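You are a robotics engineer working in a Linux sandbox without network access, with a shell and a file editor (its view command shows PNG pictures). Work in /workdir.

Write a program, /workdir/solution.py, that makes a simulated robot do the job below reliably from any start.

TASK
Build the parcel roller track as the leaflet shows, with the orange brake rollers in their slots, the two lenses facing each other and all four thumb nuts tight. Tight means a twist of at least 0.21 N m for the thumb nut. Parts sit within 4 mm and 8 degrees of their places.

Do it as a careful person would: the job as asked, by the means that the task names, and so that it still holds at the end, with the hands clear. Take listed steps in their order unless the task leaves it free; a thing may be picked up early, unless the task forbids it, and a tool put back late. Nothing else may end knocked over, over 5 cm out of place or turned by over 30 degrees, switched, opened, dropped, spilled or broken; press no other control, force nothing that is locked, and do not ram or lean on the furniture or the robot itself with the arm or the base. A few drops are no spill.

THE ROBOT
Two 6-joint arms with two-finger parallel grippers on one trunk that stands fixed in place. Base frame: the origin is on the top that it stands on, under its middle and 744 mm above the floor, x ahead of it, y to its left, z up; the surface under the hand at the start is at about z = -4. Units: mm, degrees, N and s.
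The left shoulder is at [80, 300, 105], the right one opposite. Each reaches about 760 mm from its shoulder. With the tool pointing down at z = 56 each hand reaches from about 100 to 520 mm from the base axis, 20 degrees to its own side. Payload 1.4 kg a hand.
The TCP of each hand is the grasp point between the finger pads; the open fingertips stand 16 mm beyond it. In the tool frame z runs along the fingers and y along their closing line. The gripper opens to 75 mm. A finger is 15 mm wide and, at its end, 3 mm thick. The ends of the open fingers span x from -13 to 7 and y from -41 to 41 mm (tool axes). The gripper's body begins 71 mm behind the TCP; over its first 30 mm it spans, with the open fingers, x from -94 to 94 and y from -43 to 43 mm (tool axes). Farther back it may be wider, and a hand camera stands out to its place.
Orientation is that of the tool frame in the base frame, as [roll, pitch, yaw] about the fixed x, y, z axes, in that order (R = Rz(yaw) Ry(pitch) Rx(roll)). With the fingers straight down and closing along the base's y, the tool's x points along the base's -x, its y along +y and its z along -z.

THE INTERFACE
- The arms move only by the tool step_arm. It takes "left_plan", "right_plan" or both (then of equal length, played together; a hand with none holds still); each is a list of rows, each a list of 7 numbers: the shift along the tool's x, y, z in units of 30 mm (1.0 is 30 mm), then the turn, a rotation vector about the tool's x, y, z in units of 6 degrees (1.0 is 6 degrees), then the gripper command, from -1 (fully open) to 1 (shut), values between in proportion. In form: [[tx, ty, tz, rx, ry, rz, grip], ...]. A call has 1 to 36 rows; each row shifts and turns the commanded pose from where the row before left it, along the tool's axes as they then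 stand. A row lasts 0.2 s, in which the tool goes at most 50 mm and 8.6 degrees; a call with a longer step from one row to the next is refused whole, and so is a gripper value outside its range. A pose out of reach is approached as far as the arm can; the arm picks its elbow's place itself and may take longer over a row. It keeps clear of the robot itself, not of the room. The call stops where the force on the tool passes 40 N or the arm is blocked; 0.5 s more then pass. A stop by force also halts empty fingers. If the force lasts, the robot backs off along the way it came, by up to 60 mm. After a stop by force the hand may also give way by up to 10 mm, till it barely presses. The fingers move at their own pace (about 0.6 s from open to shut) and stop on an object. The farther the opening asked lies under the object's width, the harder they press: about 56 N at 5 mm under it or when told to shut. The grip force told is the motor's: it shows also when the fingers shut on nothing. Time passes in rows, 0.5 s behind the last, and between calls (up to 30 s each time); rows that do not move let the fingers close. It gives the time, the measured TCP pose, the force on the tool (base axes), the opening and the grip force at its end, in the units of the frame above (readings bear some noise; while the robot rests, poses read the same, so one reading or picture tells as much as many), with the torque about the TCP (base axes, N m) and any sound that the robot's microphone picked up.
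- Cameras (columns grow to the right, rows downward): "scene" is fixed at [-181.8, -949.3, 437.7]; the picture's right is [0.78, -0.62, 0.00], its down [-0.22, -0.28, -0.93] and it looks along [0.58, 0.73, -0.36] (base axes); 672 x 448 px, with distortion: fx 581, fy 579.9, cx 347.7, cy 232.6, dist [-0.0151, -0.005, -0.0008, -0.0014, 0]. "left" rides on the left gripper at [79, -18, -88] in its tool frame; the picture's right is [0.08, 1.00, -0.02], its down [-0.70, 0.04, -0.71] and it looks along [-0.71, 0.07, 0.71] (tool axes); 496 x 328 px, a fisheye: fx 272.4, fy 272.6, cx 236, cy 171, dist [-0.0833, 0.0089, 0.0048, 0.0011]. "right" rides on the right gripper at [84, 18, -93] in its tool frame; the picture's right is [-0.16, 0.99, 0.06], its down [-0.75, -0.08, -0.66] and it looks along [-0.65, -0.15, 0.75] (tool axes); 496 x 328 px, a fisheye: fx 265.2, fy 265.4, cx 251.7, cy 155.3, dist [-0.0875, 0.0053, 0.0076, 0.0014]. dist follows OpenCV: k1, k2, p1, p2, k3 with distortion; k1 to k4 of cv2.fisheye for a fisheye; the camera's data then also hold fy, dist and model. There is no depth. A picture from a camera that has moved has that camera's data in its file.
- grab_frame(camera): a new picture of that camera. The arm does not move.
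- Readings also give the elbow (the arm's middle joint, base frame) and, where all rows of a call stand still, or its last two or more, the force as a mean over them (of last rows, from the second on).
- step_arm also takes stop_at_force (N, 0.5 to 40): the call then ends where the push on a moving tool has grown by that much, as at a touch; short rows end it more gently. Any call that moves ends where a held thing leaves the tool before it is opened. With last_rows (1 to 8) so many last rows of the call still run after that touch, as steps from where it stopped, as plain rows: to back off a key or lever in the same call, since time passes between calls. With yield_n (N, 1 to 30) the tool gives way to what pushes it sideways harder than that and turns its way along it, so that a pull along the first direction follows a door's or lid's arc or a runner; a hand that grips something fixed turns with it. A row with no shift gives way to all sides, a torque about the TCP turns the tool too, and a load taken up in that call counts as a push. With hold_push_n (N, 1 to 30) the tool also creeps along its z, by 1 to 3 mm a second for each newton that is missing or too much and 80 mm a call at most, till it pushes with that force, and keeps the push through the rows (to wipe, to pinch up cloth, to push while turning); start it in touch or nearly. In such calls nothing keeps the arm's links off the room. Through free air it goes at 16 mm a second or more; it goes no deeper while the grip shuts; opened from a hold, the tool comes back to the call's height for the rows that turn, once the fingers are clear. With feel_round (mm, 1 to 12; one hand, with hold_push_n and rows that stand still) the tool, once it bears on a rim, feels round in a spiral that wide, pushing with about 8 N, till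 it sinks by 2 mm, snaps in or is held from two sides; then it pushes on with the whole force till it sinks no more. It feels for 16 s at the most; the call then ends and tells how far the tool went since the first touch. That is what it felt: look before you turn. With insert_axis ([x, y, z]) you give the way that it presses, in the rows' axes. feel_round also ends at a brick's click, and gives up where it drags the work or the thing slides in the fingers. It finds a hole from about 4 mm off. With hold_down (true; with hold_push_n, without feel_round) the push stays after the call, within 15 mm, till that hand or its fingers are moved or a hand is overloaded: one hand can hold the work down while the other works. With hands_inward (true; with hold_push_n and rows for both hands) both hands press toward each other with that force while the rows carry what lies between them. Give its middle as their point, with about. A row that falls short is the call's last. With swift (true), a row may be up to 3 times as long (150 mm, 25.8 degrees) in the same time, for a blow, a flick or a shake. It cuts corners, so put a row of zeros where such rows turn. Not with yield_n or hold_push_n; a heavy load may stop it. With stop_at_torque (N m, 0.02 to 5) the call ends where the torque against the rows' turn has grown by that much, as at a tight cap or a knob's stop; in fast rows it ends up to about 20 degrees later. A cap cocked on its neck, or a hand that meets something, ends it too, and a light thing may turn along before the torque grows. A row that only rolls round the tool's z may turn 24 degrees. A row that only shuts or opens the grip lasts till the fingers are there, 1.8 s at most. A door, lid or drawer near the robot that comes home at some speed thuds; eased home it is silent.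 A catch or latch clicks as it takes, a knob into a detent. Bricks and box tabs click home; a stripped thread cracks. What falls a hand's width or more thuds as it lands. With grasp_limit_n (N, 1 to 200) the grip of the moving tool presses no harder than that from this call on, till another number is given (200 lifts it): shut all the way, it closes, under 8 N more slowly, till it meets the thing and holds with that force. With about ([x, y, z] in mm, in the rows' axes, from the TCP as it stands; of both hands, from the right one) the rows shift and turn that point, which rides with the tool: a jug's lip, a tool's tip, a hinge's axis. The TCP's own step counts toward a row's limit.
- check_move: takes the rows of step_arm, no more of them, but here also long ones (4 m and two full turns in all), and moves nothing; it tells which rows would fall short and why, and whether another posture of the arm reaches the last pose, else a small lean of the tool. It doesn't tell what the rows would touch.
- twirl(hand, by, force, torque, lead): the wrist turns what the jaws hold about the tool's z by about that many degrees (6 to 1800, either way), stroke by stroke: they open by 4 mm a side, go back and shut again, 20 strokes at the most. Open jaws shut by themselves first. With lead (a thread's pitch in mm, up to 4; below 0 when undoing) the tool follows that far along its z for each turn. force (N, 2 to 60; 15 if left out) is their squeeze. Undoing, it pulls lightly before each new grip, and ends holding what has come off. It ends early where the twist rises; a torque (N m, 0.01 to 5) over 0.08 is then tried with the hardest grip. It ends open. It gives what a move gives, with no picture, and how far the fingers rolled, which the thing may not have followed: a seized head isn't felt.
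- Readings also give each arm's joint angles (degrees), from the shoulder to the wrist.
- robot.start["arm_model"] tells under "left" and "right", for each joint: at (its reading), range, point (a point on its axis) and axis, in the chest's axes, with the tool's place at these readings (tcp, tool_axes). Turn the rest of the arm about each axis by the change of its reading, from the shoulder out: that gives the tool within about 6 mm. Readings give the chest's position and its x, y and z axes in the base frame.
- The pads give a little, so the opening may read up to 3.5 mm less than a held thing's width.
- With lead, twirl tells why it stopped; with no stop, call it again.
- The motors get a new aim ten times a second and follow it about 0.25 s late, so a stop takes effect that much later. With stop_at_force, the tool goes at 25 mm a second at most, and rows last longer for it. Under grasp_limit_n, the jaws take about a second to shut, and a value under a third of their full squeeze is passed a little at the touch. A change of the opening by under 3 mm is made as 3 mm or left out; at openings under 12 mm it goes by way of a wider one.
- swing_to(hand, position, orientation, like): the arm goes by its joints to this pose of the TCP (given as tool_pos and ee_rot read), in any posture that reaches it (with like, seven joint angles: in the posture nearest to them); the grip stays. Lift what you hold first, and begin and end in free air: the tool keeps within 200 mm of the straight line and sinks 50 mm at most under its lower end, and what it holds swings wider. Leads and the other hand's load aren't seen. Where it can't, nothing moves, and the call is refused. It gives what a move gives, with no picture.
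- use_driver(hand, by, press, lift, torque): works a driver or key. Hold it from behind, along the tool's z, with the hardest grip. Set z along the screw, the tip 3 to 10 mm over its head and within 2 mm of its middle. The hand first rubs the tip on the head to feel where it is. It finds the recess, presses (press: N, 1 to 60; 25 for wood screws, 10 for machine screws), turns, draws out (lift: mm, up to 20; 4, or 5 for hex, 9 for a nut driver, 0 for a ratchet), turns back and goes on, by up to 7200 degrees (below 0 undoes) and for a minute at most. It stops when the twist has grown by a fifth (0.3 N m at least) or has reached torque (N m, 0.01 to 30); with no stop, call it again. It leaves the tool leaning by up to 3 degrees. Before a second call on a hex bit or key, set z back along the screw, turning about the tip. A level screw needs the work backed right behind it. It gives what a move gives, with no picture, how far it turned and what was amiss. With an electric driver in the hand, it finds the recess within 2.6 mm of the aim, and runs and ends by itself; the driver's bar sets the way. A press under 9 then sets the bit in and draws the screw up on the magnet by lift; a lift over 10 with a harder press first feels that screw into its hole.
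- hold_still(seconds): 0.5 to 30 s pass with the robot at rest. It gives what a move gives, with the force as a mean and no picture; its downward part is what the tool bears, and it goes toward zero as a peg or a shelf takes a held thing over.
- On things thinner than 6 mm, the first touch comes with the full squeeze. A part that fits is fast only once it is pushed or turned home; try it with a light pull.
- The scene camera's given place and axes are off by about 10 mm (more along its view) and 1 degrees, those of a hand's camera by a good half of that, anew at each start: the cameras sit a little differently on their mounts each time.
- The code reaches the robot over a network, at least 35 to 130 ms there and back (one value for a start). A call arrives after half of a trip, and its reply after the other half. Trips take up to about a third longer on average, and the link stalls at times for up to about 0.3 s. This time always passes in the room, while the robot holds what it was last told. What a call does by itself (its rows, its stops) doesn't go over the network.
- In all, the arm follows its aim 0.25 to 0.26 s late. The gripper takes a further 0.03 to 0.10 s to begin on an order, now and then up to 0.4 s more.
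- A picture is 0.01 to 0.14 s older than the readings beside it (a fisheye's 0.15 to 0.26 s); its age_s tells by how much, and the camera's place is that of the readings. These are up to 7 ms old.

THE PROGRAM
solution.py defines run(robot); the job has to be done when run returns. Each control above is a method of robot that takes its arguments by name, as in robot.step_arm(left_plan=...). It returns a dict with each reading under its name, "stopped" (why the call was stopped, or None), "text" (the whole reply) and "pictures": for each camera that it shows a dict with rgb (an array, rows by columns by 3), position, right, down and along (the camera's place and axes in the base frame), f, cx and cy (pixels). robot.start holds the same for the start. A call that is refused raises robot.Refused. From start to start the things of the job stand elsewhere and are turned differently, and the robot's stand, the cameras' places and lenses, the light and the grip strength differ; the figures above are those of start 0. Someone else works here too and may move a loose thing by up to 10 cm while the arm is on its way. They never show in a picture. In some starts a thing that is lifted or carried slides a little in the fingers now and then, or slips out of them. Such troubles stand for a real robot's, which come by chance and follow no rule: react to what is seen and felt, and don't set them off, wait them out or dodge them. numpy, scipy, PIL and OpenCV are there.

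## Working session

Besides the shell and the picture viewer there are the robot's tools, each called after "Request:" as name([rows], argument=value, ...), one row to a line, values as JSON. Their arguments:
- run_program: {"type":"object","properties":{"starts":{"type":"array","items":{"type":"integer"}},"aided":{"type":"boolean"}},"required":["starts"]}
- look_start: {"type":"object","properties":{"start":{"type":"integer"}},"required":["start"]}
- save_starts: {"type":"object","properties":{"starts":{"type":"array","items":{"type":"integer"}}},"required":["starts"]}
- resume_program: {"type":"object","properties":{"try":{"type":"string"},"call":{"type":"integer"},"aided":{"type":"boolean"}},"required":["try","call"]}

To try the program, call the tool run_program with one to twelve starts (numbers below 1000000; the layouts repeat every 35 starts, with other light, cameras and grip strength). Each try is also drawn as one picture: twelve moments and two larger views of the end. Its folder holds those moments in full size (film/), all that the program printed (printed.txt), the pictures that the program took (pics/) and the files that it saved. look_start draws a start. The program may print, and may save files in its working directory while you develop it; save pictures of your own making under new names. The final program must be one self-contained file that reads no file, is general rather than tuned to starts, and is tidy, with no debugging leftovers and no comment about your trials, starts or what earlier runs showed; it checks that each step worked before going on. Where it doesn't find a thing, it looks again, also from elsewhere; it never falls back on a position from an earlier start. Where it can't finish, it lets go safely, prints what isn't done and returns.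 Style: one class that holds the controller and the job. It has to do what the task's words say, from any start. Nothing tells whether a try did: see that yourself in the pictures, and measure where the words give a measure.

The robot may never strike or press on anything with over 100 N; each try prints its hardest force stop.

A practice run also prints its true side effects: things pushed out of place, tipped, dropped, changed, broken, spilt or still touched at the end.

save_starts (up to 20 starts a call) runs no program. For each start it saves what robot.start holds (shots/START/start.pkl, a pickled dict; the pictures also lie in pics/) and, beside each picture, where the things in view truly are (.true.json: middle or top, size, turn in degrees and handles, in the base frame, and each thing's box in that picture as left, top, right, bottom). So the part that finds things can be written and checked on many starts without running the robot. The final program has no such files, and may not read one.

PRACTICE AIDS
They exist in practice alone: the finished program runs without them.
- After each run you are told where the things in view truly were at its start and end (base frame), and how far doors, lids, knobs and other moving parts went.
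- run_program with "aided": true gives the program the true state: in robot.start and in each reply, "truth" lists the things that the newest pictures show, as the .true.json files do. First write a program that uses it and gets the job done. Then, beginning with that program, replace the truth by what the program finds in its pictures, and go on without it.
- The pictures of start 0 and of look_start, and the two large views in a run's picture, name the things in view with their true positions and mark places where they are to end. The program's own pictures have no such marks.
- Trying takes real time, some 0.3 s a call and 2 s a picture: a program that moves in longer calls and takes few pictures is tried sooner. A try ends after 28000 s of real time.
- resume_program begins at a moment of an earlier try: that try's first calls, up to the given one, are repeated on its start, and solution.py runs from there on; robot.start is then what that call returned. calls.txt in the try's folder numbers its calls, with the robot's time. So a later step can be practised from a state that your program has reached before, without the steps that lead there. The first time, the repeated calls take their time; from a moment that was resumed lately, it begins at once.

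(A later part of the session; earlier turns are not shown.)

```bash
cd /workdir; cat src/00_head.py src/05_init.py src/70_job.py src/90_run.py
```

```text
"""Builds the parcel roller track with two soft arms and their hand cameras.

The program keeps one Kalman filter over the arms' calibration, the kit's size and every part's pose. Each picture
updates it by fitting the outlines of the parts' models to the edges seen. All moves are aimed in that estimate.
Lengths are in mm and angles in degrees.
"""
from contextlib import contextmanager, suppress
from functools import cache
from itertools import islice, product
from operator import attrgetter

import cv2
import numpy as np
from scipy.optimize import linear_sum_assignment
from scipy.spatial import ConvexHull
from scipy.spatial.transform import Rotation


class Record:
    """Named values."""

    def __init__(self, **values):
        vars(self).update(values)


HANDS = ("left", "right")
OTHER = {"left": "right", "right": "left"}
SIDE = {"left": 1, "right": -1}

# The arm: each joint's offset from the one before and its axis, then the TCP's offset from the last joint.
LINKS = np.array([[0, 0, 0], [20, 0, 105], [0, 0, 264], [-60, 0, 245], [0, 0, 74], [0, 0, 0]], float)
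AXES = np.eye(3)[[2, 1, 1, 1, 0, 2]]
TCP = np.array([44, 0, 166.3])
LIMITS = np.array([[-144, -80, 26, -85, -75, -115], [144, 112, 168, 85.5, 75, 115]])
WEIGHTS = [(1, 13.7, (0, 0, 130)), (2, 9.8, (-50, 0, 120)), (3, 4.9, (0, 0, 55)), (5, 9.8, (10, 0, 55))]
SAG = np.array([0, 0.045, 0.02, 0.42, 0.6, 0.85])  # degrees that a link droops under each N m
PLAY = np.array([0.22, 0.06, 0.04, 0.05, 0.10, 0.10])  # how far a link trails its motor
GIVE = np.degrees(1 / np.array([80, 80, 80, 10, 10, 10]))  # degrees that a motor yields to each N m
FRICTION = np.array([0.44, 0.36, 0.36, 0.76, 0.66, 0.82])  # how far an unloaded motor trails its command
DRAG = np.array([0, 0.12, 0.125, 0.4, 0.6, 0.6])  # how much farther under each N m
JERK = np.array([0.08, 0.18, 0.22, 0.16, 0.10, 0.14])  # by how much a joint that moves misses its aim
SLACK = np.array([0.10, 0.08, 0.08, 0.15, 0.15, 0.20])  # what the calibration leaves unexplained
REST = {hand: np.array([15.0 * SIDE[hand], -33, 76, 78, 0, 0]) for hand in HANDS}
# The left arm's postures for looking over the bench, with the camera on one side of the fingers and then on the other.
SWEEP = np.array([[swing, 0, 85, 77, 36 * way, -96 * way]
                  for way, swings in ((1, (-45, -20, 10, 35, 60)), (-1, (80, 50, 20, -10, -40, -65, -90))) for swing in swings])
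# Where on the base plate the left hand looks to calibrate itself, from how far, how steeply and toward which bearing.
CLOSE_VIEWS = ((0, 330, 55, -45), (-150, 200, 60, -60), (-260, 200, 80, 30), (-200, 170, 35, -20), (-100, 200, 85, 0))
FULL_OPENING = 75.0
PADS = np.array([0, 0, 10.0])  # the middle of what the fingertips touch, in the tool's frame
TILTS = np.r_[-54:-42:3, -42:42:6, 42:55:3]  # of the fingers against a part's upright
# A finger's cross sections: z, its thickness at the front, the x and thickness of its ridge, the x of its back edge.
FINGER = ((16, 2.5, 0, 2.7, -4.5), (0, 7, -5, 7.3, -16), (-20, 13.5, -15, 18, -40), (-40, 21, -27, 35, -71),
          (-56, 26, -35, 44, -90), (-80, 26, -35, 44, -90))
# Boxes round the arm, by the frame that they ride on: -1 is the foot, 0 to 5 the joints, 6 the tool.
HULL = {-1: [((-45, 55), (-42, 42), (0, 140)), ((-38, 38), (-102, 102), (0, 8))],
        1: [((-36, 36), (-42, 42), (-35, 300))],
        2: [((-92, -28), (-36, 36), (-10, 280))],
        3: [((-85, 30), (-32, 32), (0, 108))],
        6: [((-75, -13), (-31, 31), (-170, -100)), ((-94, 6), (-48, 48), (-100, -66))]}

# The kit at size 1, in the base plate's frame: x along the arrow, z up from the bench. Its loose parts lie within
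# the spread of the plate's middle.
KIT = Record(plate=12.0, stud_x=156.0, stud_y=69.0, stud_r=4.0, stud_top=81.0, thread=66.0, post_x=-185.0, post_y=69.0,
             post_w=5.0, post_top=62.0, pocket_x=186.0, pocket_top=32.0, pocket_in_x=5.8, pocket_in_y=51.8,
             pocket_out_x=8.8, pocket_out_y=54.6, tail=-80.2, neck=39.6, tip=80.8, shaft=7.3, barb=21.7,
             pitch=36.0, slot=4.15, slot_floor=21.0, chamfer=2.4, axis=38.0, hole=4.4, barrel=57.3, axle=3.2, lens_z=36.5,
             lens_r=8.3, spread=590.0)
# How each part is held and put in: its width and the height of the grip on it, how far the fingertips reach beyond that,
# the grip's turns about z and shifts along x, the turns about z and about x that leave the part the same, how far it sinks
# onto its seat, and its weight in N.
FITS = {kind: Record(width=width, height=height, depth=depth, sides=sides, shifts=shifts, yaws=yaws, spins=spins, entry=entry,
                     weight=weight)
        for kinds, width, height, depth, sides, shifts, yaws, spins, entry, weight in (
            (["rail"], 18, 17, 12, [0], (0, -36, 36, -72, 72), (0, 180), [0], 69, 2.7),
            (["bar"], 18, 13, 6, [0], range(-90, 91, 30), (0, 180), [0], 35, 1.3),
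            (["roller", "brake"], 28, 0, 6, [0], (0, -15, 15), (0, 180), (0, -10, 10, -20, 20), 22, 0.6),
            (["nut"], 27.5, 11, 7, [0], [0], range(0, 360, 15), [0], 14, 0.1),
            (["sensor", "reflector"], 24, 36, 9, (0, 90, 180, 270), [0], [0], [0], 22, 0.3),
            (["stop"], 8, 60, 11, [0], (0, -20, 20), (0, 180), [0], 20, 0.7)) for kind in kinds}
# How each part shows from above: how many there are, the pictures' layer and the contrast that counts as faint in it, the
# heights at which it shows, how high its origin lies, half its length, and the turn after which it looks the same.
SIGNS = {kind: Record(count=count, layer=layer, faint=faint, levels=levels, lift=lift, reach=reach, period=period)
         for kind, count, layer, faint, levels, lift, reach, period in (
             ("base", 1, "yellow", 0.15, [12.05], 0, 82, 360),
             ("rail", 2, "bright", 0.08, [33], 0, 170, 180),
             ("bar", 2, "green", 0.12, [14], 0, 170, 180),
             ("roller", 6, "blue", 0.15, [25], 20.3, 60, 180),
             ("brake", 2, "orange", 0.25, [25], 20.3, 60, 180),
             ("sensor", 1, "yellow", 0.2, [8, 44], 0, 17, 90),
             ("reflector", 1, "red", 0.2, [8, 46], 0, 17, 90),
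             ("stop", 1, "dark", 0.08, [32, 52, 72], 5.7, 50, 180),
             ("nut", 4, "dark", 0.1, [13], 0, 14, 1))}
# A nut: how high over its seat the thread takes, its pitch, how far the fingers open round it, their squeeze in N while it
# runs down, and the twists in N m that the wrist reads, friction included, when it is snug and when it is tight.
NUT = Record(start=7.0, pitch=1.25, spare=16.0, squeeze=24, snug=0.25, tight=0.5)
RACKS = {"roller": (44, 24, 9), "brake": (44, 24, 9), "stop": (33, 24, 27)}  # half length, half width and height
BEAMS, BLOCKS, UPRIGHTS = ("rail", "bar"), ("sensor", "reflector"), ("sensor", "reflector", "stop")
# The leaflet at width 1: its height, its lean, and the middle and the scale of its view from above.
LEAFLET = Record(height=0.722, lean=30.0, plan=(0, -0.315, 0.116), scale=0.000728)
CREASE = 0.75  # the cosine under which two faces meet in an edge that shows
CELL = 2.5  # of the maps of the bench
MIDDLE, BENCH = ((60, 540), (-400, 440)), ((-150, 850), (-900, 850))
HUES = {"red": (0, 15), "orange": (23, 17), "yellow": (50, 20), "green": (125, 55), "blue": (218, 30)}  # middle and spread
SHADES = {"hole": 0.1, "dark": 0.65, "plate": 0.7, "bench": 1.0, "rail": 1.5, "steel": 1.6, "shank": 0.8, "white": 2.0,
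          "red": 0.7, "orange": 0.9, "yellow": 1.3, "green": 0.6, "blue": 0.8, "wood": 0.6, "arm": 0.4}
CLEAREST_FIRST = ["base", "roller", "bar", "brake", "sensor", "reflector", "rail", "stop", "nut"]
TONES = list(HUES) + [tone for tone in SHADES if tone not in HUES]


def rot(vector):
    return cv2.Rodrigues(np.radians(np.asarray(vector, float)))[0]


def rotvec(matrix):
    return Rotation.from_matrix(matrix).as_rotvec(degrees=True)


def pose(place=(0, 0, 0), turn=None):
    result = np.eye(4)
    result[:3, 3] = place
    if turn is not None:
        result[:3, :3] = turn
    return result


def nudge(delta):
    return pose(delta[:3], rot(delta[3:6]))


def inverse(frame):
    return pose(-frame[:3, :3].T @ frame[:3, 3], frame[:3, :3].T)


def apply(frame, points):
    shift = frame[:3, 3] if frame.ndim == 2 else frame[:, None, :3, 3]
    return np.asarray(points, float) @ frame[..., :3, :3].swapaxes(-1, -2) + shift


def unit(vectors):
    return vectors / (np.linalg.norm(vectors, axis=-1, keepdims=True) + 1e-12)


def wrap(angle, period=360.0):
    return (angle + period / 2) % period - period / 2


def yaw_of(frame):
    return np.degrees(np.arctan2(frame[1, 0], frame[0, 0]))


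def adjoint(frame):
    """Takes a small shift and turn along a frame's own axes to the same motion in the axes that it is given in."""
    turn, (x, y, z) = frame[:3, :3], np.radians(frame[:3, 3])
    result = np.zeros((6, 6))
    result[:3, :3] = result[3:, 3:] = turn
    result[:3, 3:] = np.array([[0, -z, y], [z, 0, -x], [-y, x, 0]]) @ turn
    return result


def box(xs, ys, zs):
    return np.array(list(product(xs, ys, zs)), float)


def can(radius, ends, at=(0, 0, 0), axis=2, sides=20):
    angles = np.arange(sides) * 2 * np.pi / sides
    radius *= 1 + (np.pi / sides) ** 2 / 4
    points = [(radius * np.cos(angle), radius * np.sin(angle), end) for end in ends for angle in angles]
    return np.roll(points, axis + 1, axis=1) + at


def mesh(solids):
    """Faces and edges of a shape made of convex solids, each given as (tone, corner points)."""
    planes, owners, edges, first = [], [], [], 0
    for number, (_, points) in enumerate(solids):
        hull = ConvexHull(points)
        _, keep, face = np.unique(hull.equations.round(4) + 0.0, axis=0, return_index=True, return_inverse=True)
        face = face.ravel() + len(planes)
        for own, (corners, neighbours) in enumerate(zip(hull.simplices + first, hull.neighbors)):
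            edges += [(corners[k - 2], corners[k - 1], face[own], face[other])
                      for k, other in enumerate(neighbours) if face[own] < face[other]]
        planes += list(hull.equations[keep])
        owners += [number] * len(keep)
        first += len(points)
    planes, owners, edges = np.array(planes), np.array(owners), np.array(edges)
    corners = np.vstack([points for _, points in solids])
    return Record(corners=corners, planes=planes, owners=owners, edges=edges,
                  starts=np.searchsorted(owners, np.arange(len(solids))),
                  tones=np.array([TONES.index(tone) for tone, _ in solids])[owners],
                  sharp=(planes[edges[:, 2], :3] * planes[edges[:, 3], :3]).sum(1) < CREASE,
                  low=corners.min(0), high=corners.max(0))


def lattice(low, high, step):
    return box(*(np.linspace(a, b, int((b - a) / step) + 2) for a, b in zip(low, high)))


def distance_to(shape, points):
    """How far points lie outside a shape at the least; negative inside."""
    flat, least = points.reshape(-1, 3).T, np.inf
    for planes in np.split(shape.planes, shape.starts[1:]):
        least = np.minimum(least, (planes[:, :3] @ flat + planes[:, 3:]).max(0))
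    return least.reshape(points.shape[:-1])


def finger_sections(opening):
    """The corners of both fingers' cross sections from tip to root, in the tool's frame."""
    return np.array([[[(x, side * (opening / 2 + y), z) for x, y in ((7.5, 0), (7.5, front), (ridge, thick), (back, 2), (back, 0))]
                      for z, front, ridge, thick, back in FINGER] for side in (-1, 1)])


@cache
def finger_mesh(opening):
    return mesh([("arm", part.reshape(-1, 3)) for finger in finger_sections(opening) for part in (finger[:3], finger[2:])])


def kit_solids(k=KIT):
    """The parts' shapes at size 1. Their origins lie in the middle of the underside, a roller's on its axis."""
    skin = 0.1
    base = [("plate", box((-200, 200), (-90, 90), (0, k.plate))),
            ("yellow", box((k.tail, k.neck), (-k.shaft, k.shaft), (k.plate, k.plate + skin))),
            ("yellow", np.vstack([box([k.neck], (-k.barb, k.barb), (k.plate, k.plate + skin)),
                                  box([k.tip], [0], (k.plate, k.plate + skin))])),
            ("plate", box((k.pocket_x - k.pocket_out_x, k.pocket_x + k.pocket_out_x),
                          (-k.pocket_out_y, k.pocket_out_y), (k.plate, k.pocket_top))),
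            ("hole", box((k.pocket_x - k.pocket_in_x, k.pocket_x + k.pocket_in_x),
                         (-k.pocket_in_y, k.pocket_in_y), (k.pocket_top, k.pocket_top + skin)))]
    for x, y in product((-k.stud_x, k.stud_x), (-k.stud_y, k.stud_y)):
        base += [("shank", can(k.stud_r, (k.plate, k.thread), (x, y, 0), sides=12)),
                 ("steel", np.vstack([can(k.stud_r, (k.thread, k.stud_top - 1.5), (x, y, 0), sides=12),
                                      can(k.stud_r - 1, [k.stud_top], (x, y, 0), sides=12)]))]
    for tone, y in (("red", k.post_y), ("yellow", -k.post_y)):
        wide, narrow = (-k.post_w, k.post_w), (1.2 - k.post_w, k.post_w - 1.2)
        base.append((tone, np.vstack([box(wide, wide, (k.plate, k.post_top - 3)),
                                      box(narrow, narrow, [k.post_top])]) + (k.post_x, y, 0)))
    slots = (np.arange(8) - 3.5) * k.pitch
    rail = [("rail", box((-170, 170), (-9, 9), (0, k.slot_floor)))]
    for span in np.column_stack([[-170, *slots + k.slot], [*slots - k.slot, 170]]):
        crown = span + k.chamfer * np.array([1, -1]) * (np.abs(span) < 170)
        rail.append(("rail", np.vstack([box(span, (-9, 9), (k.slot_floor, 34 - k.chamfer)), box(crown, (-9, 9), [34])])))

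    def holes(top):
        return [("hole", can(k.hole, (top, top + skin), (x, 0, 0), sides=12)) for x in (-k.stud_x, k.stud_x)]

    def roller(tone):
        return [(tone, can(14, (-k.barrel, k.barrel), axis=0, sides=28)), ("steel", can(k.axle, (-76, 76), axis=0, sides=12))]

    def block(tone, lens):
        return [(tone, box((-12, 12), (-12, 12), (0, 50))), (lens, can(k.lens_r, (12, 12.5), (0, 0, k.lens_z), axis=0))]

    return {"base": base, "rail": rail + holes(34), "bar": [("green", box((-170, 170), (-9, 9), (0, 20)))] + holes(20),
            "roller": roller("blue"), "brake": roller("orange"),
            "nut": [("dark", can(13.65, (4, 16), sides=24)), ("hole", can(4.15, (16, 16 + skin), sides=12)),
                    ("shank", can(7.5, (0, 4), sides=12))],
            "stop": [("dark", box((-50, 50), (-4, 4), (0, 75)))],
            "sensor": block("yellow", "hole"), "reflector": block("red", "white")}


class Trouble(Exception):
    """A step did not work."""


class Job:
    def __init__(self, robot):
        self.robot, self.random = robot, np.random.default_rng(0)
        self.meshes = {kind: mesh(solids) for kind, solids in kit_solids().items()}
        self.mean, self.cov = np.zeros(0), np.zeros((0, 0))
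        self.unknowns([0.05, 5], [1, -5])
        self.base, self.parts, self.furniture, self.arm = None, [], [], {}
        self.steps, self.snags, self.extent, self.last_seen, self.reply = [], [], None, {}, robot.start
        for hand in HANDS:
            tool = self.tool_reading(robot.start, hand)
            arm = self.arm[hand] = Record(foot=np.array([60.0, 300 * SIDE[hand], 0]), aim=tool, grip=-1.0, held=None,
                                          width=FULL_OPENING, play=np.zeros(6), trim=np.zeros((2, 6)))
            arm.joints = self.joints_for(hand, tool)
            arm.offsets, arm.slack = self.unknowns([0.7, 0.7, 0.7, 2.5, 2, 2.5]), self.unknowns(SLACK)
            arm.bias = self.unknowns(np.zeros(6))
            arm.stand = self.unknowns([12, 4, 3, 0.25, 0.3, 0], [0, 0, 0, 0, -1.1, 0])
            mount = inverse(tool) @ self.camera_pose(robot.start["pictures"][hand])
            arm.camera = self.new_thing("camera", hand, mount, [5, 4, 7, 0.5, 0.6, 0.4])
            arm.fingers = Record(kind="arm", parent=hand)
            arm.hull = {link: Record(kind="arm", parent=hand, mesh=mesh([("arm", box(*span)) for span in spans]))
                        for link, spans in HULL.items()}
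            arm.hull[7] = Record(kind="arm", parent=hand, mesh=mesh([("arm", self.camera_points(mount))]))
            self.read(hand, tool)
            frame, slopes = self.tool_frame(hand)
            self.observe(adjoint(pose(-frame[:3, 3]))[:2] @ slopes, (tool - frame)[:2, 3], [3, 3])

    # ---- The job

    def advance(self, step):
        """Does the next piece of work of one of the leaflet's steps."""
        seats = [seat for seat in step if not seat.done]
        kind = seats[0].kind
        seats = [seat for seat in seats if seat.kind == kind]
        for seat in seats:
            if seat.part:
                self.tighten(seat)
                return
        if len(self.loose(kind)) < len(seats):
            self.search_for(kind, len(seats) - len(self.loose(kind)))
        if not self.loose(kind):
            raise Trouble(f"no {kind} is seen")
        if kind in BLOCKS:
            self.face_lens(self.loose(kind)[0])
        move = self.next_move(seats)
        self.say("==", kind, move.hand, move.cost, move.grip[:3, 2], move.grip[:3, 3], self.where(move.part)[:2, 3], "to", move.seat.local[:2, 3], bool(move.seat.parent), "t", self.reply["t"])  # DEV
        if kind == "nut" and self.ways(move.part, self.where(move.part), taking=True).costs.min() > 8 and self.rake(move.part):
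            return
        if np.isinf(move.cost):
            self.lose(move.part, "couldn't be taken from where it lay")
        self.pick(move)
        if move.seat.parent:
            self.place(move)
        else:
            self.set_down(move)

    def free_hands(self):
        """Sets down whatever the hands hold, opens them and lifts them clear."""
        for hand, arm in self.arm.items():
            if part := arm.held:
                self.rise(hand, 45)
                for spot in islice(self.spots(part), 60):
                    moves = [Record(hand=hand, part=part, seat=spot, put=put, aside=np.eye(4)) for put in self.variants(part.kind)[0]]
                    costs = self.effort(hand, part, np.array([self.aim(move, 0) for move in moves]), 25, 8)
                    if costs.min() < 6:
                        self.set_down(moves[costs.argmin()])
                        if part.kind in UPRIGHTS:
                            break
                        self.lose(part, "was set down, to be sought afresh")
            elif self.tool(hand)[2, 3] < 110:
                self.set_grip(hand, arm.width + 7)
                self.rise(hand, 50)

    def build(self):
        """Works through the leaflet. After a mishap it frees the hands and takes the work up again, as long as that gets on."""
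        mishaps, most = 0, 0
        while mishaps < 12:
            try:
                if self.steps:
                    self.free_hands()
                else:
                    self.survey()
                for step in self.steps:
                    while not all(seat.done for seat in step):
                        self.checkpoint(step[0].kind)  # DEV
                        self.advance(step)
                return
            except (Trouble, self.robot.Refused) as trouble:
                self.say("TROUBLE", trouble)  # DEV
                print("Mishap:", trouble)
                done = sum(seat.done for seat in sum(self.steps, []))
                mishaps, most = 1 + mishaps * (done <= most), max(done, most)

    def finish(self):
        """Takes the hands away and tells what isn't done."""
        for action in (self.free_hands, lambda: self.rest("left"), lambda: self.rest("right")):
            with suppress(Trouble, self.robot.Refused):
                action()
        undone = [seat.kind for seat in sum(self.steps, []) if not seat.done] if self.steps else ["everything"]
        print("Not done: " + ", ".join(undone) if undone else "The track is built.")


def run(robot):
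    job = Job(robot)
    try:
        job.build()
    finally:
        job.finish()
```

```bash
cd /workdir; cat src/50_plan.py src/60_handle.py
```

```text
    # ---- Choosing grips

    def grips(self, kind):
        """Ways to hold a part, as tool poses in its frame, and how awkward each is."""
        fit, grips, costs = FITS[kind], [], []
        for side, shift, tilt in product(fit.sides, fit.shifts, TILTS):
            turn = rot([0, 0, side]) @ rot([0, 180 + tilt, 0])
            grips.append(pose(self.size * np.array([shift, 0, fit.height]), turn) @ pose([0, 0, fit.depth - FINGER[0][0]]))
            costs.append((tilt / 22) ** 2 + abs(shift) / 9)
        return np.array(grips), np.array(costs)

    def variants(self, kind, taking=False):
        """Turns that leave a part the same, and their costs. When it is taken, the closing fingers may also square it a little."""
        fit, turns, costs = FITS[kind], [], []
        axis = np.array([kind in (*BEAMS, "nut"), 0, 1.5 * (kind in BLOCKS)])
        skews = (0, -7, 7, -14, 14) if taking and axis.any() else [0]
        middle = pose([0, 0, fit.height * self.size])
        for yaw, spin, skew in product(fit.yaws, fit.spins, skews):
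            turns.append(middle @ pose(turn=rot([0, 0, yaw]) @ rot(skew * axis + [spin, 0, 0])) @ inverse(middle))
            costs.append((spin / 10) ** 2 + (skew / 6) ** 2)
        return np.array(turns), np.array(costs)

    def room(self, hand, part, tools, opening):
        """The gap that an open hand has at tool poses and on the way up from them."""
        points, lifts = self.hand_points(hand, opening), np.array([pose([0, 0, lift]) for lift in (0, 20)])
        postures = self.posture_for(hand, self.eased(hand, lifts[:, None] @ tools)).reshape(-1, 6)
        gaps = self.clearance(hand, postures, points, [part], OTHER[hand], floor=False, limit=12).reshape(2, -1).min(0)
        heights = apply(tools, points)[..., 2] - self.bench - np.interp(points[:, 2], (-60, 16), (5, 0.5))
        return np.where(heights.min(1) > 0, gaps, -1)

    def effort(self, hand, part, tools, rise, spare):
        """How near the arm comes to its limits and to other things at tool poses and above them; infinite where it can't.

        Poses like those at which a hand has snagged cost more.
        """
        leeway, raised = self.leeway(hand, self.posture_for(hand, tools)), self.eased(hand, pose([0, 0, rise]) @ tools)
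        leans = np.degrees(np.linalg.norm(raised[..., 2] - tools[..., 2], axis=-1))
        costs, able = np.full(leeway.shape, np.inf), (leeway > 1.5) & (self.leeway(hand, self.posture_for(hand, raised)) > 1)
        if able.any():
            gaps = self.room(hand, part, tools[able], FITS[part.kind].width * self.size + spare)
            costs[able] = 9 * np.exp(-leeway[able] / 4) + (leans[able] / 2) ** 2 + np.where(gaps > 0, 7 * np.exp(-gaps / 4), np.inf)
        for snag in self.snags:
            costs += 8 * np.exp(-np.square((tools - snag) / [0.5, 0.5, 0.5, 30]).sum((-2, -1)))
        return costs

    def ways(self, part, frame, rise=25.0, spare=8.0, taking=False):
        """For each hand and grip, the least cost of holding a part at a pose, and the variant of the pose that has it."""
        turns, extra = self.variants(part.kind, taking)
        tools = frame @ turns[:, None] @ self.grips(part.kind)[0]
        costs = np.array([self.effort(hand, part, tools, rise, spare) for hand in HANDS]) + extra[:, None]
        return Record(costs=costs.min(1), turns=turns[costs.argmin(1)])

    def ways_in(self, part, seat):
        return self.ways(part, self.seat_pose(seat), FITS[part.kind].entry * self.size + 10, 3)

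    def transfer(self, part, seat, take, put):
        """The best hand and grip for both taking a part and putting it down."""
        grips, awkward = self.grips(part.kind)
        costs = take.costs + put.costs + awkward
        best = np.unravel_index(costs.argmin(), costs.shape)
        return Record(part=part, seat=seat, cost=costs[best], hand=HANDS[best[0]], grip=grips[best[1]], take=take.turns[best],
                      put=put.turns[best], aside=np.eye(4), misses=[], watchers=[HANDS[best[0]]])

    def spots(self, part):
        """Bare places on the bench, among the kit's own, where a part can be set down."""
        others = [(thing, frame) for thing, frame in self.scenery() if thing is not part]
        points = self.size * lattice(part.mesh.low, part.mesh.high, 20)
        for _ in range(3000):
            place = self.random.dirichlet(np.full(len(self.extent), 0.2)) @ self.extent
            yaw = yaw_of(self.where(self.base)) + self.random.normal(0, 8 if part.kind in BEAMS else 90)
            spot = Record(parent=None, local=pose([*place, -part.mesh.low[2] * self.size], rot([0, 0, yaw])))
            there = apply(self.seat_pose(spot), points)
            if place[0] > 110 and all(distance_to(thing.mesh, apply(inverse(frame), there) / self.scale_of(thing)).min() > 25
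                                      for thing, frame in others):
                yield spot

    def relay(self, part, take, put, limit):
        """The move to the best place for setting a part down and taking it anew; None if all cost more than a limit."""
        best = None
        for number, spot in enumerate(islice(self.spots(part), 60)):
            there = self.ways(part, self.seat_pose(spot))
            move = self.transfer(part, spot, take, there)
            cost = move.cost + self.transfer(part, None, there, put).cost
            if cost < limit:
                limit, best = cost, move
                best.total = cost  # DEV
            if best and number > 20:
                break
        return best

    def next_move(self, seats):
        """Shares out the loose parts among seats of one kind. Returns the easiest move, which may end at a relay place."""
        parts = self.loose(seats[0].kind)
        takes = [self.ways(part, self.where(part), taking=True) for part in parts]
        puts = [self.ways_in(parts[0], seat) for seat in seats]
        moves = [[self.transfer(part, seat, take, put) for seat, put in zip(seats, puts)] for part, take in zip(parts, takes)]
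        costs = np.minimum([[move.cost for move in row] for row in moves], 30)
        row, column = min(zip(*linear_sum_assignment(costs ** 2)), key=lambda pair: costs[pair])
        move = moves[row][column]
        if move.cost > 16 and np.isfinite(takes[row].costs).any():
            move = self.relay(move.part, takes[row], puts[column], move.cost - 6) or move
        return move

    def loose(self, kind):
        return [part for part in self.parts if part.kind == kind and part.parent is None]

    def seats(self, brake_slots):
        """Where the parts go, in the base plate's frame at size 1 and in the leaflet's order."""
        k = KIT
        rollers = [("brake" if slot in brake_slots else "roller",
                    pose([(slot - 3.5) * k.pitch, 0, k.axis], rot([0, 0, 90]))) for slot in range(8)]
        steps = [[("rail", pose([0, y, k.plate])) for y in (k.stud_y, -k.stud_y)],
                 [seat for seat in rollers if seat[0] == "roller"], [seat for seat in rollers if seat[0] == "brake"],
                 [("bar", pose([0, y, k.plate + 34])) for y in (k.stud_y, -k.stud_y)],
                 [("nut", pose([x, y, k.thread])) for x in (-k.stud_x, k.stud_x) for y in (k.stud_y, -k.stud_y)],
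                 [("reflector", pose([k.post_x, k.post_y, k.post_top - FITS["reflector"].entry], rot([0, 0, -90]))),
                  ("sensor", pose([k.post_x, -k.post_y, k.post_top - FITS["sensor"].entry], rot([0, 0, 90]))),
                  ("stop", pose([k.pocket_x, 0, k.plate], rot([0, 0, 90])))]]
        return [[Record(kind=kind, parent=self.base, local=local, part=None, done=False) for kind, local in step] for step in steps]

    def seat_pose(self, seat):
        if seat.parent is None:
            return pose([0, 0, self.bench]) @ seat.local
        return self.where(seat.parent) @ pose(self.size * seat.local[:3, 3], seat.local[:3, :3])

    # ---- Handling

    def set_grip(self, hand, width, wait=True):
        arm = self.arm[hand]
        arm.grip = float(np.clip(1 - 2 * width / FULL_OPENING, -1, 1))
        if wait:
            self.order("step_arm", **{hand + "_plan": [[0] * 6 + [arm.grip]] * 3})

    def shut(self, hand, force=200):
        self.arm[hand].grip = 1.0
        self.order("step_arm", **{hand + "_plan": [[0] * 6 + [1.0]] * 6}, grasp_limit_n=force)

    def go(self, hand, posture):
        """Travels to a posture, with the other arm at rest."""
        self.rest(OTHER[hand])
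        self.travel(hand, posture)

    def rest(self, hand):
        if np.abs(self.posture(hand) - REST[hand]).max() > 8:
            self.travel(hand, REST[hand])

    def above(self, hand, tool, most):
        """The posture as high over a tool pose as the arm reaches, up to a given height."""
        postures = self.posture_for(hand, self.eased(hand, np.array([pose([0, 0, lift]) @ tool for lift in np.arange(most, -1, -3)])))
        postures = postures[np.isfinite(postures[:, 0])]
        if not len(postures):
            raise Trouble(f"out of the {hand} arm's reach")
        return postures[0]

    def rise(self, hand, height):
        self.glide(hand, pose([0, 0, height]) @ self.tool(hand), step=6, free=False)

    def press(self, hand, push):
        self.follow(hand, [self.posture(hand)], rest=3, free=False, push=push)

    def settle(self, hand, goal, point, weights, tolerance, tries, free=True):
        goal = self.eased(hand, goal)
        for _ in range(tries):
            if np.linalg.norm(weights * self.miss(hand, goal, point)) < tolerance:
                break
            self.steer(hand, goal, point, weights, free)

    def confirm(self, hand, part):
        """Looks whether a part that no hand holds is about where it is thought to be.

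        A beam looks alike all along, so one that has moved is sought afresh from where its ends show.
        """
        before = self.where(part)
        self.look(hand, part)
        if part.parent is self.base:
            self.follow_base(hand)
        if part.share == 0:
            self.look(hand, part)
        if part.share == 0 or part.kind in BEAMS and part.parent is None and self.moved(part, before) > 7:
            self.lose(part)

    def pick(self, move):
        hand, part, fit = move.hand, move.part, FITS[move.part.kind]
        arm, width = self.arm[hand], fit.width * self.size

        def aim(lift=0.0):
            return pose([0, 0, lift]) @ self.where(part) @ move.take @ move.grip

        gap = np.nan_to_num(self.room(hand, part, aim()[None], width + 8)[0])
        self.snags.append(aim())  # till it has worked
        self.set_grip(hand, width + np.clip(4 + gap, 7, 16), wait=False)
        self.go(hand, self.above(hand, aim(), 65))
        self.confirm(hand, part)
        for _ in range(3):
            self.glide(hand, aim(part.mesh.high[2] * self.size - move.grip[2, 3] + 22))
            self.confirm(hand, part)
            self.settle(hand, aim(self.tool(hand)[2, 3] - aim()[2, 3]), PADS, np.array([0.6, 0.6, 0.3, 0.1, 0.1, 0.3]), 1.0, tries=3)
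            self.glide(hand, aim(), step=5, free=False)
            self.settle(hand, aim(), PADS, np.array([1, 1, 0.8, 0.3, 0.3, 0.6]), 1.3, tries=4)
            self.say("at grip", part.share, self.miss(hand, aim(), PADS))  # DEV
            if np.linalg.norm(self.miss(hand, aim(), PADS)[:3]) < 3.5:
                break
        else:
            self.lose(part, "can't be reached by the fingers")
        self.shut(hand)
        self.say("width", arm.width, width)  # DEV
        if not -4.5 < arm.width - width < 4:
            self.lose(part, "isn't gripped squarely")
        self.snags.pop()
        self.take_over(move)
        self.rise(hand, 50)
        self.look(hand)
        self.say("held", part.share, self.mean[part.delta])  # DEV

    def rake(self, nut):
        """Draws a nut nearer with shut fingers that reach out aslant over its far edge. Tells whether they can.

        The stroke is too short to roll the nut over.
        """
        hand = self.nearer(self.where(nut)[:3, 3])[0]
        x, y, _ = self.where(nut)[:3, 3] - self.arm[hand].foot
        angles = box(range(-36, 37, 4), np.r_[113:118, 119:150:3], (-98, -90, -82, 82, 90, 98))
        edge = pose(self.size * nut.mesh.high * (1, 0, 1) + (3, 0, 0))
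        tools = np.array([pose(turn=rot([0, 0, np.degrees(np.arctan2(y, x)) + yaw])) @ edge
                          @ pose(turn=rot([0, pitch, 0]) @ rot([0, 0, roll])) for yaw, pitch, roll in angles])

        def aims(lift):
            return pose(apply(self.where(nut), [0, 0, lift])) @ tools @ pose([-2.5, 0, -FINGER[0][0]])

        costs = self.effort(hand, nut, aims(0), 20, -FITS["nut"].width * self.size)
        costs += np.abs(np.abs(angles) - (0, 150, 90)) @ (0.1, 0.25, 0.4)
        best = costs.argmin()
        self.say("== rake", hand, angles[best], costs[best], self.where(nut)[:2, 3], self.reply["t"])  # DEV
        if np.isinf(costs[best]):
            return False
        self.set_grip(hand, 0, wait=False)
        self.go(hand, self.above(hand, aims(0)[best], 45))
        self.confirm(hand, nut)
        self.glide(hand, aims(14)[best])
        self.confirm(hand, nut)
        self.settle(hand, aims(10)[best], PADS, np.array([0.6, 0.6, 0.3, 0.1, 0.1, 0.1]), 0.8, tries=4)
        self.glide(hand, aims(-2)[best], step=3, free=False)
        self.press(hand, 2)
        self.say("on nut", self.miss(hand, aims(0)[best], PADS))  # DEV
        stroke = pose(-20 * unit(tools[best, :3, 2] * (1, 1, 0)))
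        self.glide(hand, stroke @ self.tool(hand), step=3, free=False, push=1.5)
        self.say("raked", self.miss(hand, stroke @ aims(0)[best], PADS))  # DEV
        self.rise(hand, 45)
        before = self.where(nut)
        self.attach(nut, None, pose([0, 0, -self.bench]) @ stroke @ before, self.lying("nut", 2))
        if not self.rematch(self.snap(hand), nut, (0, 6, 12, 20)) or self.moved(nut, before) < 5:
            self.lose(nut, "didn't follow the fingers")
        return True

    def take_over(self, move):
        """Lets a part ride on the hand that has shut on it, centred and squared by the pads."""
        part, meant = move.part, move.grip[:3, :3].T
        found = inverse(self.tool(move.hand)) @ self.where(part) @ self.variants(part.kind)[0]
        turns = rotvec(found[:, :3, :3] @ meant.T)
        off = turns[np.linalg.norm(turns, axis=1).argmin()]
        centre, turn = self.size * np.array([0, 0, FITS[part.kind].height]), rot([0, off[1], 0]) @ meant
        self.attach(part, move.hand, pose(apply(found[0], centre) * (1, 0, 1) - turn @ centre, turn), np.zeros(6))
        self.allow_slip(part, [1, 0.6, 1, 0.7 + 0.2 * abs(off[0]), 1.5, 0.5 + 0.2 * abs(off[2])])
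        self.arm[move.hand].held = part
        self.loosen(self.arm[move.hand].bias, [0.6, 0.2, 0.6, 0.5, 0.4, 0.1], keep=0.0)

    def hold(self, move):
        return inverse(self.tool(move.hand)) @ self.where(move.part)

    def aim(self, move, lift):
        """The tool's pose that has the held part so high over its seat."""
        over = pose([0, 0, lift]) @ self.seat_pose(move.seat) @ move.aside @ move.put
        return self.eased(move.hand, over @ inverse(self.hold(move)))

    def ends(self, part):
        return np.outer([-0.92, 0.92], [part.mesh.high[0] * self.size, 0, 0])

    def offsets(self, move):
        """How far both ends of a part are from where they belong."""
        ends = self.ends(move.part)
        return apply(self.where(move.part), ends) - apply(self.seat_pose(move.seat) @ move.put, ends)

    def pin(self, move):
        """Notes that both ends of the held part are guided by the studs."""
        (frame, slopes), (_, below) = self.frame(move.part), self.frame(self.base)
        rows = [adjoint(pose(-end))[:2] @ (slopes - below) for end in apply(frame, self.ends(move.part))]
        self.observe(np.vstack(rows), -self.offsets(move)[:, :2].ravel(), np.full(4, 0.5))

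    def watch(self, move):
        """Brings the free hand to where it sees the held part's nearer end and its seat from the side. Tells whether it could."""
        hand, sight = OTHER[move.hand], self.where(self.arm[move.hand].camera)[:3, 2]
        end = max(apply(self.where(move.part), self.ends(move.part)), key=lambda point: SIDE[hand] * point[1])
        across = np.degrees(np.arctan2(sight[1], sight[0])) + self.random.normal([90, -90], 15)
        return any(self.view([hand], end, distance, 35, across) for distance in (190, 270))

    def line_up(self, move, lift, tolerance, tries, free=True):
        """Steers the held part to a height over its seat, minding most what the seat leaves least room for."""
        lever = np.radians(move.part.mesh.high[0])
        weights = np.array([1, 1, 0.3, *[max(0.3 * lever, 0.4)] * 2, 0.05 if move.part.kind == "nut" else max(lever, 0.3)])
        self.settle(move.hand, self.aim(move, lift), self.hold(move)[:3, 3], weights, tolerance, tries, free)

    def sunk(self, move, lift):
        """Whether both ends of the held part have come down to about a height, at once or after another nudge."""
        for nudges in (0, 1):
            self.line_up(move, lift, 0, nudges, free=False)
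            for hand in move.watchers:
                self.look(hand)
            self.show(f"sunk{lift:.0f}", move)  # DEV
            if self.offsets(move)[:, 2].max() < lift + 4:
                return True
        return False

    def guess_seat(self, move):
        """Where beside its estimate the seat most likely is, given the places where the part has come down without going in."""
        draws = self.random.normal(size=(200, 3))
        asides = np.array([pose([x, y, 0], rot([0, 0, turn / 5])) for x, y, turn in draws])
        gaps = apply(asides @ move.put, self.ends(move.part))[:, None] - move.misses
        odds = (1 - 0.8 * np.exp(-0.7 * np.square(gaps[..., :2]).sum(3).max(2))).prod(1) * np.exp(-0.3 * np.square(draws).sum(1))
        return asides[odds.argmax()]

    def engage(self, move, attempt):
        """Lines the held part up over its seat and lowers it till the seat guides it. Tells whether it went in."""
        hand, part = move.hand, move.part
        entry, bottom = FITS[part.kind].entry * self.size, NUT.start * self.size * (part.kind == "nut")
        move.aside = self.guess_seat(move) if move.misses else np.eye(4)
        self.glide(hand, self.aim(move, entry + 9), step=5, free=not attempt)
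        self.look(hand)
        self.follow_base(hand)
        self.show("near", move)  # DEV
        if part.kind in (*BEAMS, "stop") and not attempt or attempt % 3 == 2:
            move.watchers = [hand, OTHER[hand]][:1 + self.watch(move)]
            self.show(f"watch{len(move.watchers)}", move)  # DEV
        self.line_up(move, entry + 4, 1.2, 3)
        for watcher in move.watchers:
            self.look(watcher)
        self.line_up(move, entry + 4, 0.8, 6)
        self.show("set", move)  # DEV
        self.line_up(move, entry - 3, 0, 1, free=False)
        self.show("in", move)  # DEV
        for depth in (7, 16)[:1 + (part.kind in BEAMS)]:
            self.glide(hand, self.aim(move, max(entry - depth, bottom)), step=3, free=False)
            if not self.sunk(move, max(entry - depth, bottom)):
                move.misses.append(apply(inverse(self.seat_pose(move.seat)) @ self.where(part), self.ends(part)))
                return False
        return True

    def bottom_out(self, move):
        """Lowers the part that its seat guides and presses it home. Tells whether it went all the way down."""
        hand, bottom = move.hand, NUT.start * self.size * (move.part.kind == "nut")
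        if move.part.kind in BEAMS:
            self.pin(move)
        move.aside = np.eye(4)
        for push, tolerance in ((4, 2.5), (8, 3), (14, 4.9 * self.size if bottom else 4)):
            self.glide(hand, self.aim(move, bottom - 2), step=5, free=False)
            self.press(hand, push)
            self.look(hand)
            self.show("down", move)  # DEV
            heights = self.offsets(move)[:, 2] - bottom
            if heights.mean() < tolerance and heights.max() < tolerance + 2:
                return True
        return False

    def let_go(self, move):
        hand, part, width = move.hand, move.part, FITS[move.part.kind].width * self.size
        gap = np.nan_to_num(self.room(hand, part, self.tool(hand)[None], width)[0])
        self.arm[hand].held = None
        self.set_grip(hand, width + np.clip(gap + 1, 4, 12))
        height = NUT.start * (part.kind == "nut" and move.seat.parent is not None)
        self.attach(part, move.seat.parent, pose([0, 0, height]) @ move.seat.local, np.zeros(6))
        self.doubt(part, 1.5)
        self.rise(hand, 55)
        self.confirm(hand, part)

    def set_down(self, move):
        """Leaves the held part on the bench."""
        self.go(move.hand, self.above(move.hand, self.aim(move, 0), 45))
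        self.look(move.hand)
        self.glide(move.hand, self.aim(move, 8), step=6)
        self.glide(move.hand, self.aim(move, -2), step=3, free=False)
        self.press(move.hand, 4)
        self.let_go(move)

    def place(self, move):
        """Puts the held part into its seat. What sits on the studs isn't lifted again, since it would jam."""
        hand, part, seat = move.hand, move.part, move.seat
        self.go(hand, self.above(hand, self.aim(move, FITS[part.kind].entry * self.size), 30))
        self.look(hand)
        self.follow_base(hand)
        self.show("hover", move)  # DEV
        for attempt in range(9):
            placed = self.engage(move, attempt) and (self.bottom_out(move) or part.kind in BEAMS)
            self.doubt(self.base, 0.4)
            if placed:
                break
        else:
            self.snags.append(self.aim(move, 0))
            raise Trouble(f"the {part.kind} doesn't go in")
        self.let_go(move)
        self.say("after", attempt, part.share, self.mean[part.delta], "base", self.mean[self.base.delta])  # DEV
        seat.part = part
        if part.kind != "nut":
            self.inspect(seat)
            seat.done = True

    def inspect(self, seat):
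        """Makes sure that a part sits in its seat, looking from more sides while that is in doubt. If not, it counts as loose.

        How deep an upright part has gone shows only from the side.
        """
        part, ends = seat.part, self.ends(seat.part)
        heading = yaw_of(self.where(part)) + np.array([0, 180])

        def seated():
            return (np.abs(apply(inverse(self.seat_pose(seat)) @ self.where(part), ends) - ends) < (4.5, 3.3, 3.3)).all()

        if part.kind not in UPRIGHTS and seated():
            return
        for bearing in (55, -55, 90, 25):
            middle = apply(self.where(part), [0, 0, part.mesh.high[2] / 2])
            self.view(self.nearer(middle), middle, 200, 35, heading + bearing, part)
            self.say("inspect", part.share, self.mean[part.delta])  # DEV
            if part.share != 0 and seated():
                return
        self.attach(part, None, pose([0, 0, -self.bench]) @ self.where(part), np.ones(6))
        seat.part, seat.done = None, False
        raise Trouble(f"the {part.kind} doesn't sit right")

    # ---- Screwing

    def plan_strokes(self, seat):
        """The hand, the grip and the run of clockwise angles that turn a nut farthest in one go."""
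        (grips, awkward), yaws, options = self.grips("nut"), np.arange(0, -360, -5), []
        tools = self.seat_pose(seat) @ np.array([pose(turn=rot([0, 0, yaw])) for yaw in yaws]) @ grips[:, None]
        for hand, number in product(HANDS, np.flatnonzero(awkward < 1)):
            blocked = np.flatnonzero(np.tile(self.effort(hand, seat.part, tools[number], 12, NUT.spare) > 7, 2))
            first, count = blocked[np.diff(blocked).argmax()] + 1, np.diff(blocked).max() - 1
            options.append((count - 6 * awkward[number], hand, grips[number], -5.0 * np.arange(first, first + count)))
        _, hand, grip, run = max(options, key=lambda option: option[0])
        if len(run) < 10:
            raise Trouble("no hand can turn the nut")
        return hand, grip, run

    def wrench(self, hand, postures):
        """Turns on in small steps with a hard grip while the twist rises. Tells whether the nut is tight."""
        self.shut(hand)
        shift = self.arm[hand].joints - self.posture(hand)
        for step, posture in enumerate(postures[1:] - postures[0] + self.posture(hand)):
            self.send(hand, posture[None] + shift + 0.8 * FRICTION * np.clip((posture - self.posture(hand)) / 0.2, -1, 1))
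            twist = abs(self.reply[hand + "_torque"][2])
            self.say("wrench", self.reply[hand + "_torque"], self.reply[hand + "_ft_force"], posture - self.posture(hand))  # DEV
            if twist > NUT.tight or step > 3 and twist < NUT.snug:
                break
        return twist > NUT.tight

    def tighten(self, seat):
        """Runs a nut down its stud in strokes, with a grip so light that it slips before the thread is harmed."""
        nut, (hand, grip, run) = seat.part, self.plan_strokes(seat)
        opening, turned, snug = FITS["nut"].width * self.size + NUT.spare, 0.0, False
        self.say("== strokes", hand, grip[:3, 2], run[[0, -1]])  # DEV

        def height():
            return self.where(nut)[2, 3] - self.seat_pose(seat)[2, 3]

        def tools(yaws):
            lift = np.clip(height(), 0, NUT.start * self.size + 3) + 2
            return self.seat_pose(seat) @ np.array([pose([0, 0, lift], rot([0, 0, yaw])) for yaw in yaws]) @ grip

        def path(yaws):
            postures = self.posture_for(hand, self.eased(hand, tools(yaws)))
            return postures[np.isfinite(postures[:, 0])]

        self.set_grip(hand, opening, wait=False)
        self.go(hand, self.above(hand, tools(run)[0], 40))
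        self.confirm(hand, nut)
        self.glide(hand, tools(run)[0], step=5)
        while not seat.done and turned < 2 * 360 * NUT.start / NUT.pitch:
            self.settle(hand, tools(run)[0], PADS, np.array([1, 1, 0.7, 0.2, 0.2, 0.05]), 1.2, tries=3)
            if snug or height() < 1.5:
                seat.done = self.wrench(hand, path(np.arange(run[0], run[-1], -2.5)[:30]))
            if not seat.done:
                self.shut(hand, NUT.squeeze)
                first = np.linalg.norm(tools(run)[:, :3, 0] - self.tool(hand)[:3, 0], axis=1).argmin()
                stroke = np.linspace(run[first], run[-1], int((run[first] - run[-1]) / 7.5) + 2)
                snug = not self.follow(hand, path(stroke[1:]), rest=0, free=False, push=2, stop_at_torque=NUT.snug)
                turned += run[0] - run[-1]
                self.say("stroke", snug, turned, self.miss(hand, tools(run)[-1], PADS), self.arm[hand].width)  # DEV
            self.follow(hand, [self.posture(hand)], rest=0, free=False)
            self.set_grip(hand, opening)
            if not seat.done:
                last = np.linalg.norm(tools(run)[:, :3, 0] - self.tool(hand)[:3, 0], axis=1).argmin()
                self.follow(hand, path(np.linspace(run[last], run[0], int((run[0] - run[last]) / 7.5) + 2)), free=False)
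                self.anchor(hand, self.arm[hand].aim)
            self.loosen(nut.delta, [0, 0, 0.7, 0, 0, 0])
            self.doubt(self.base, 0.2)
            self.confirm(hand, nut)
            self.say("  nut", nut.share, height(), self.mean[self.base.delta])  # DEV
        self.rise(hand, 45)
        if not seat.done:
            raise Trouble("a nut doesn't get tight")
```

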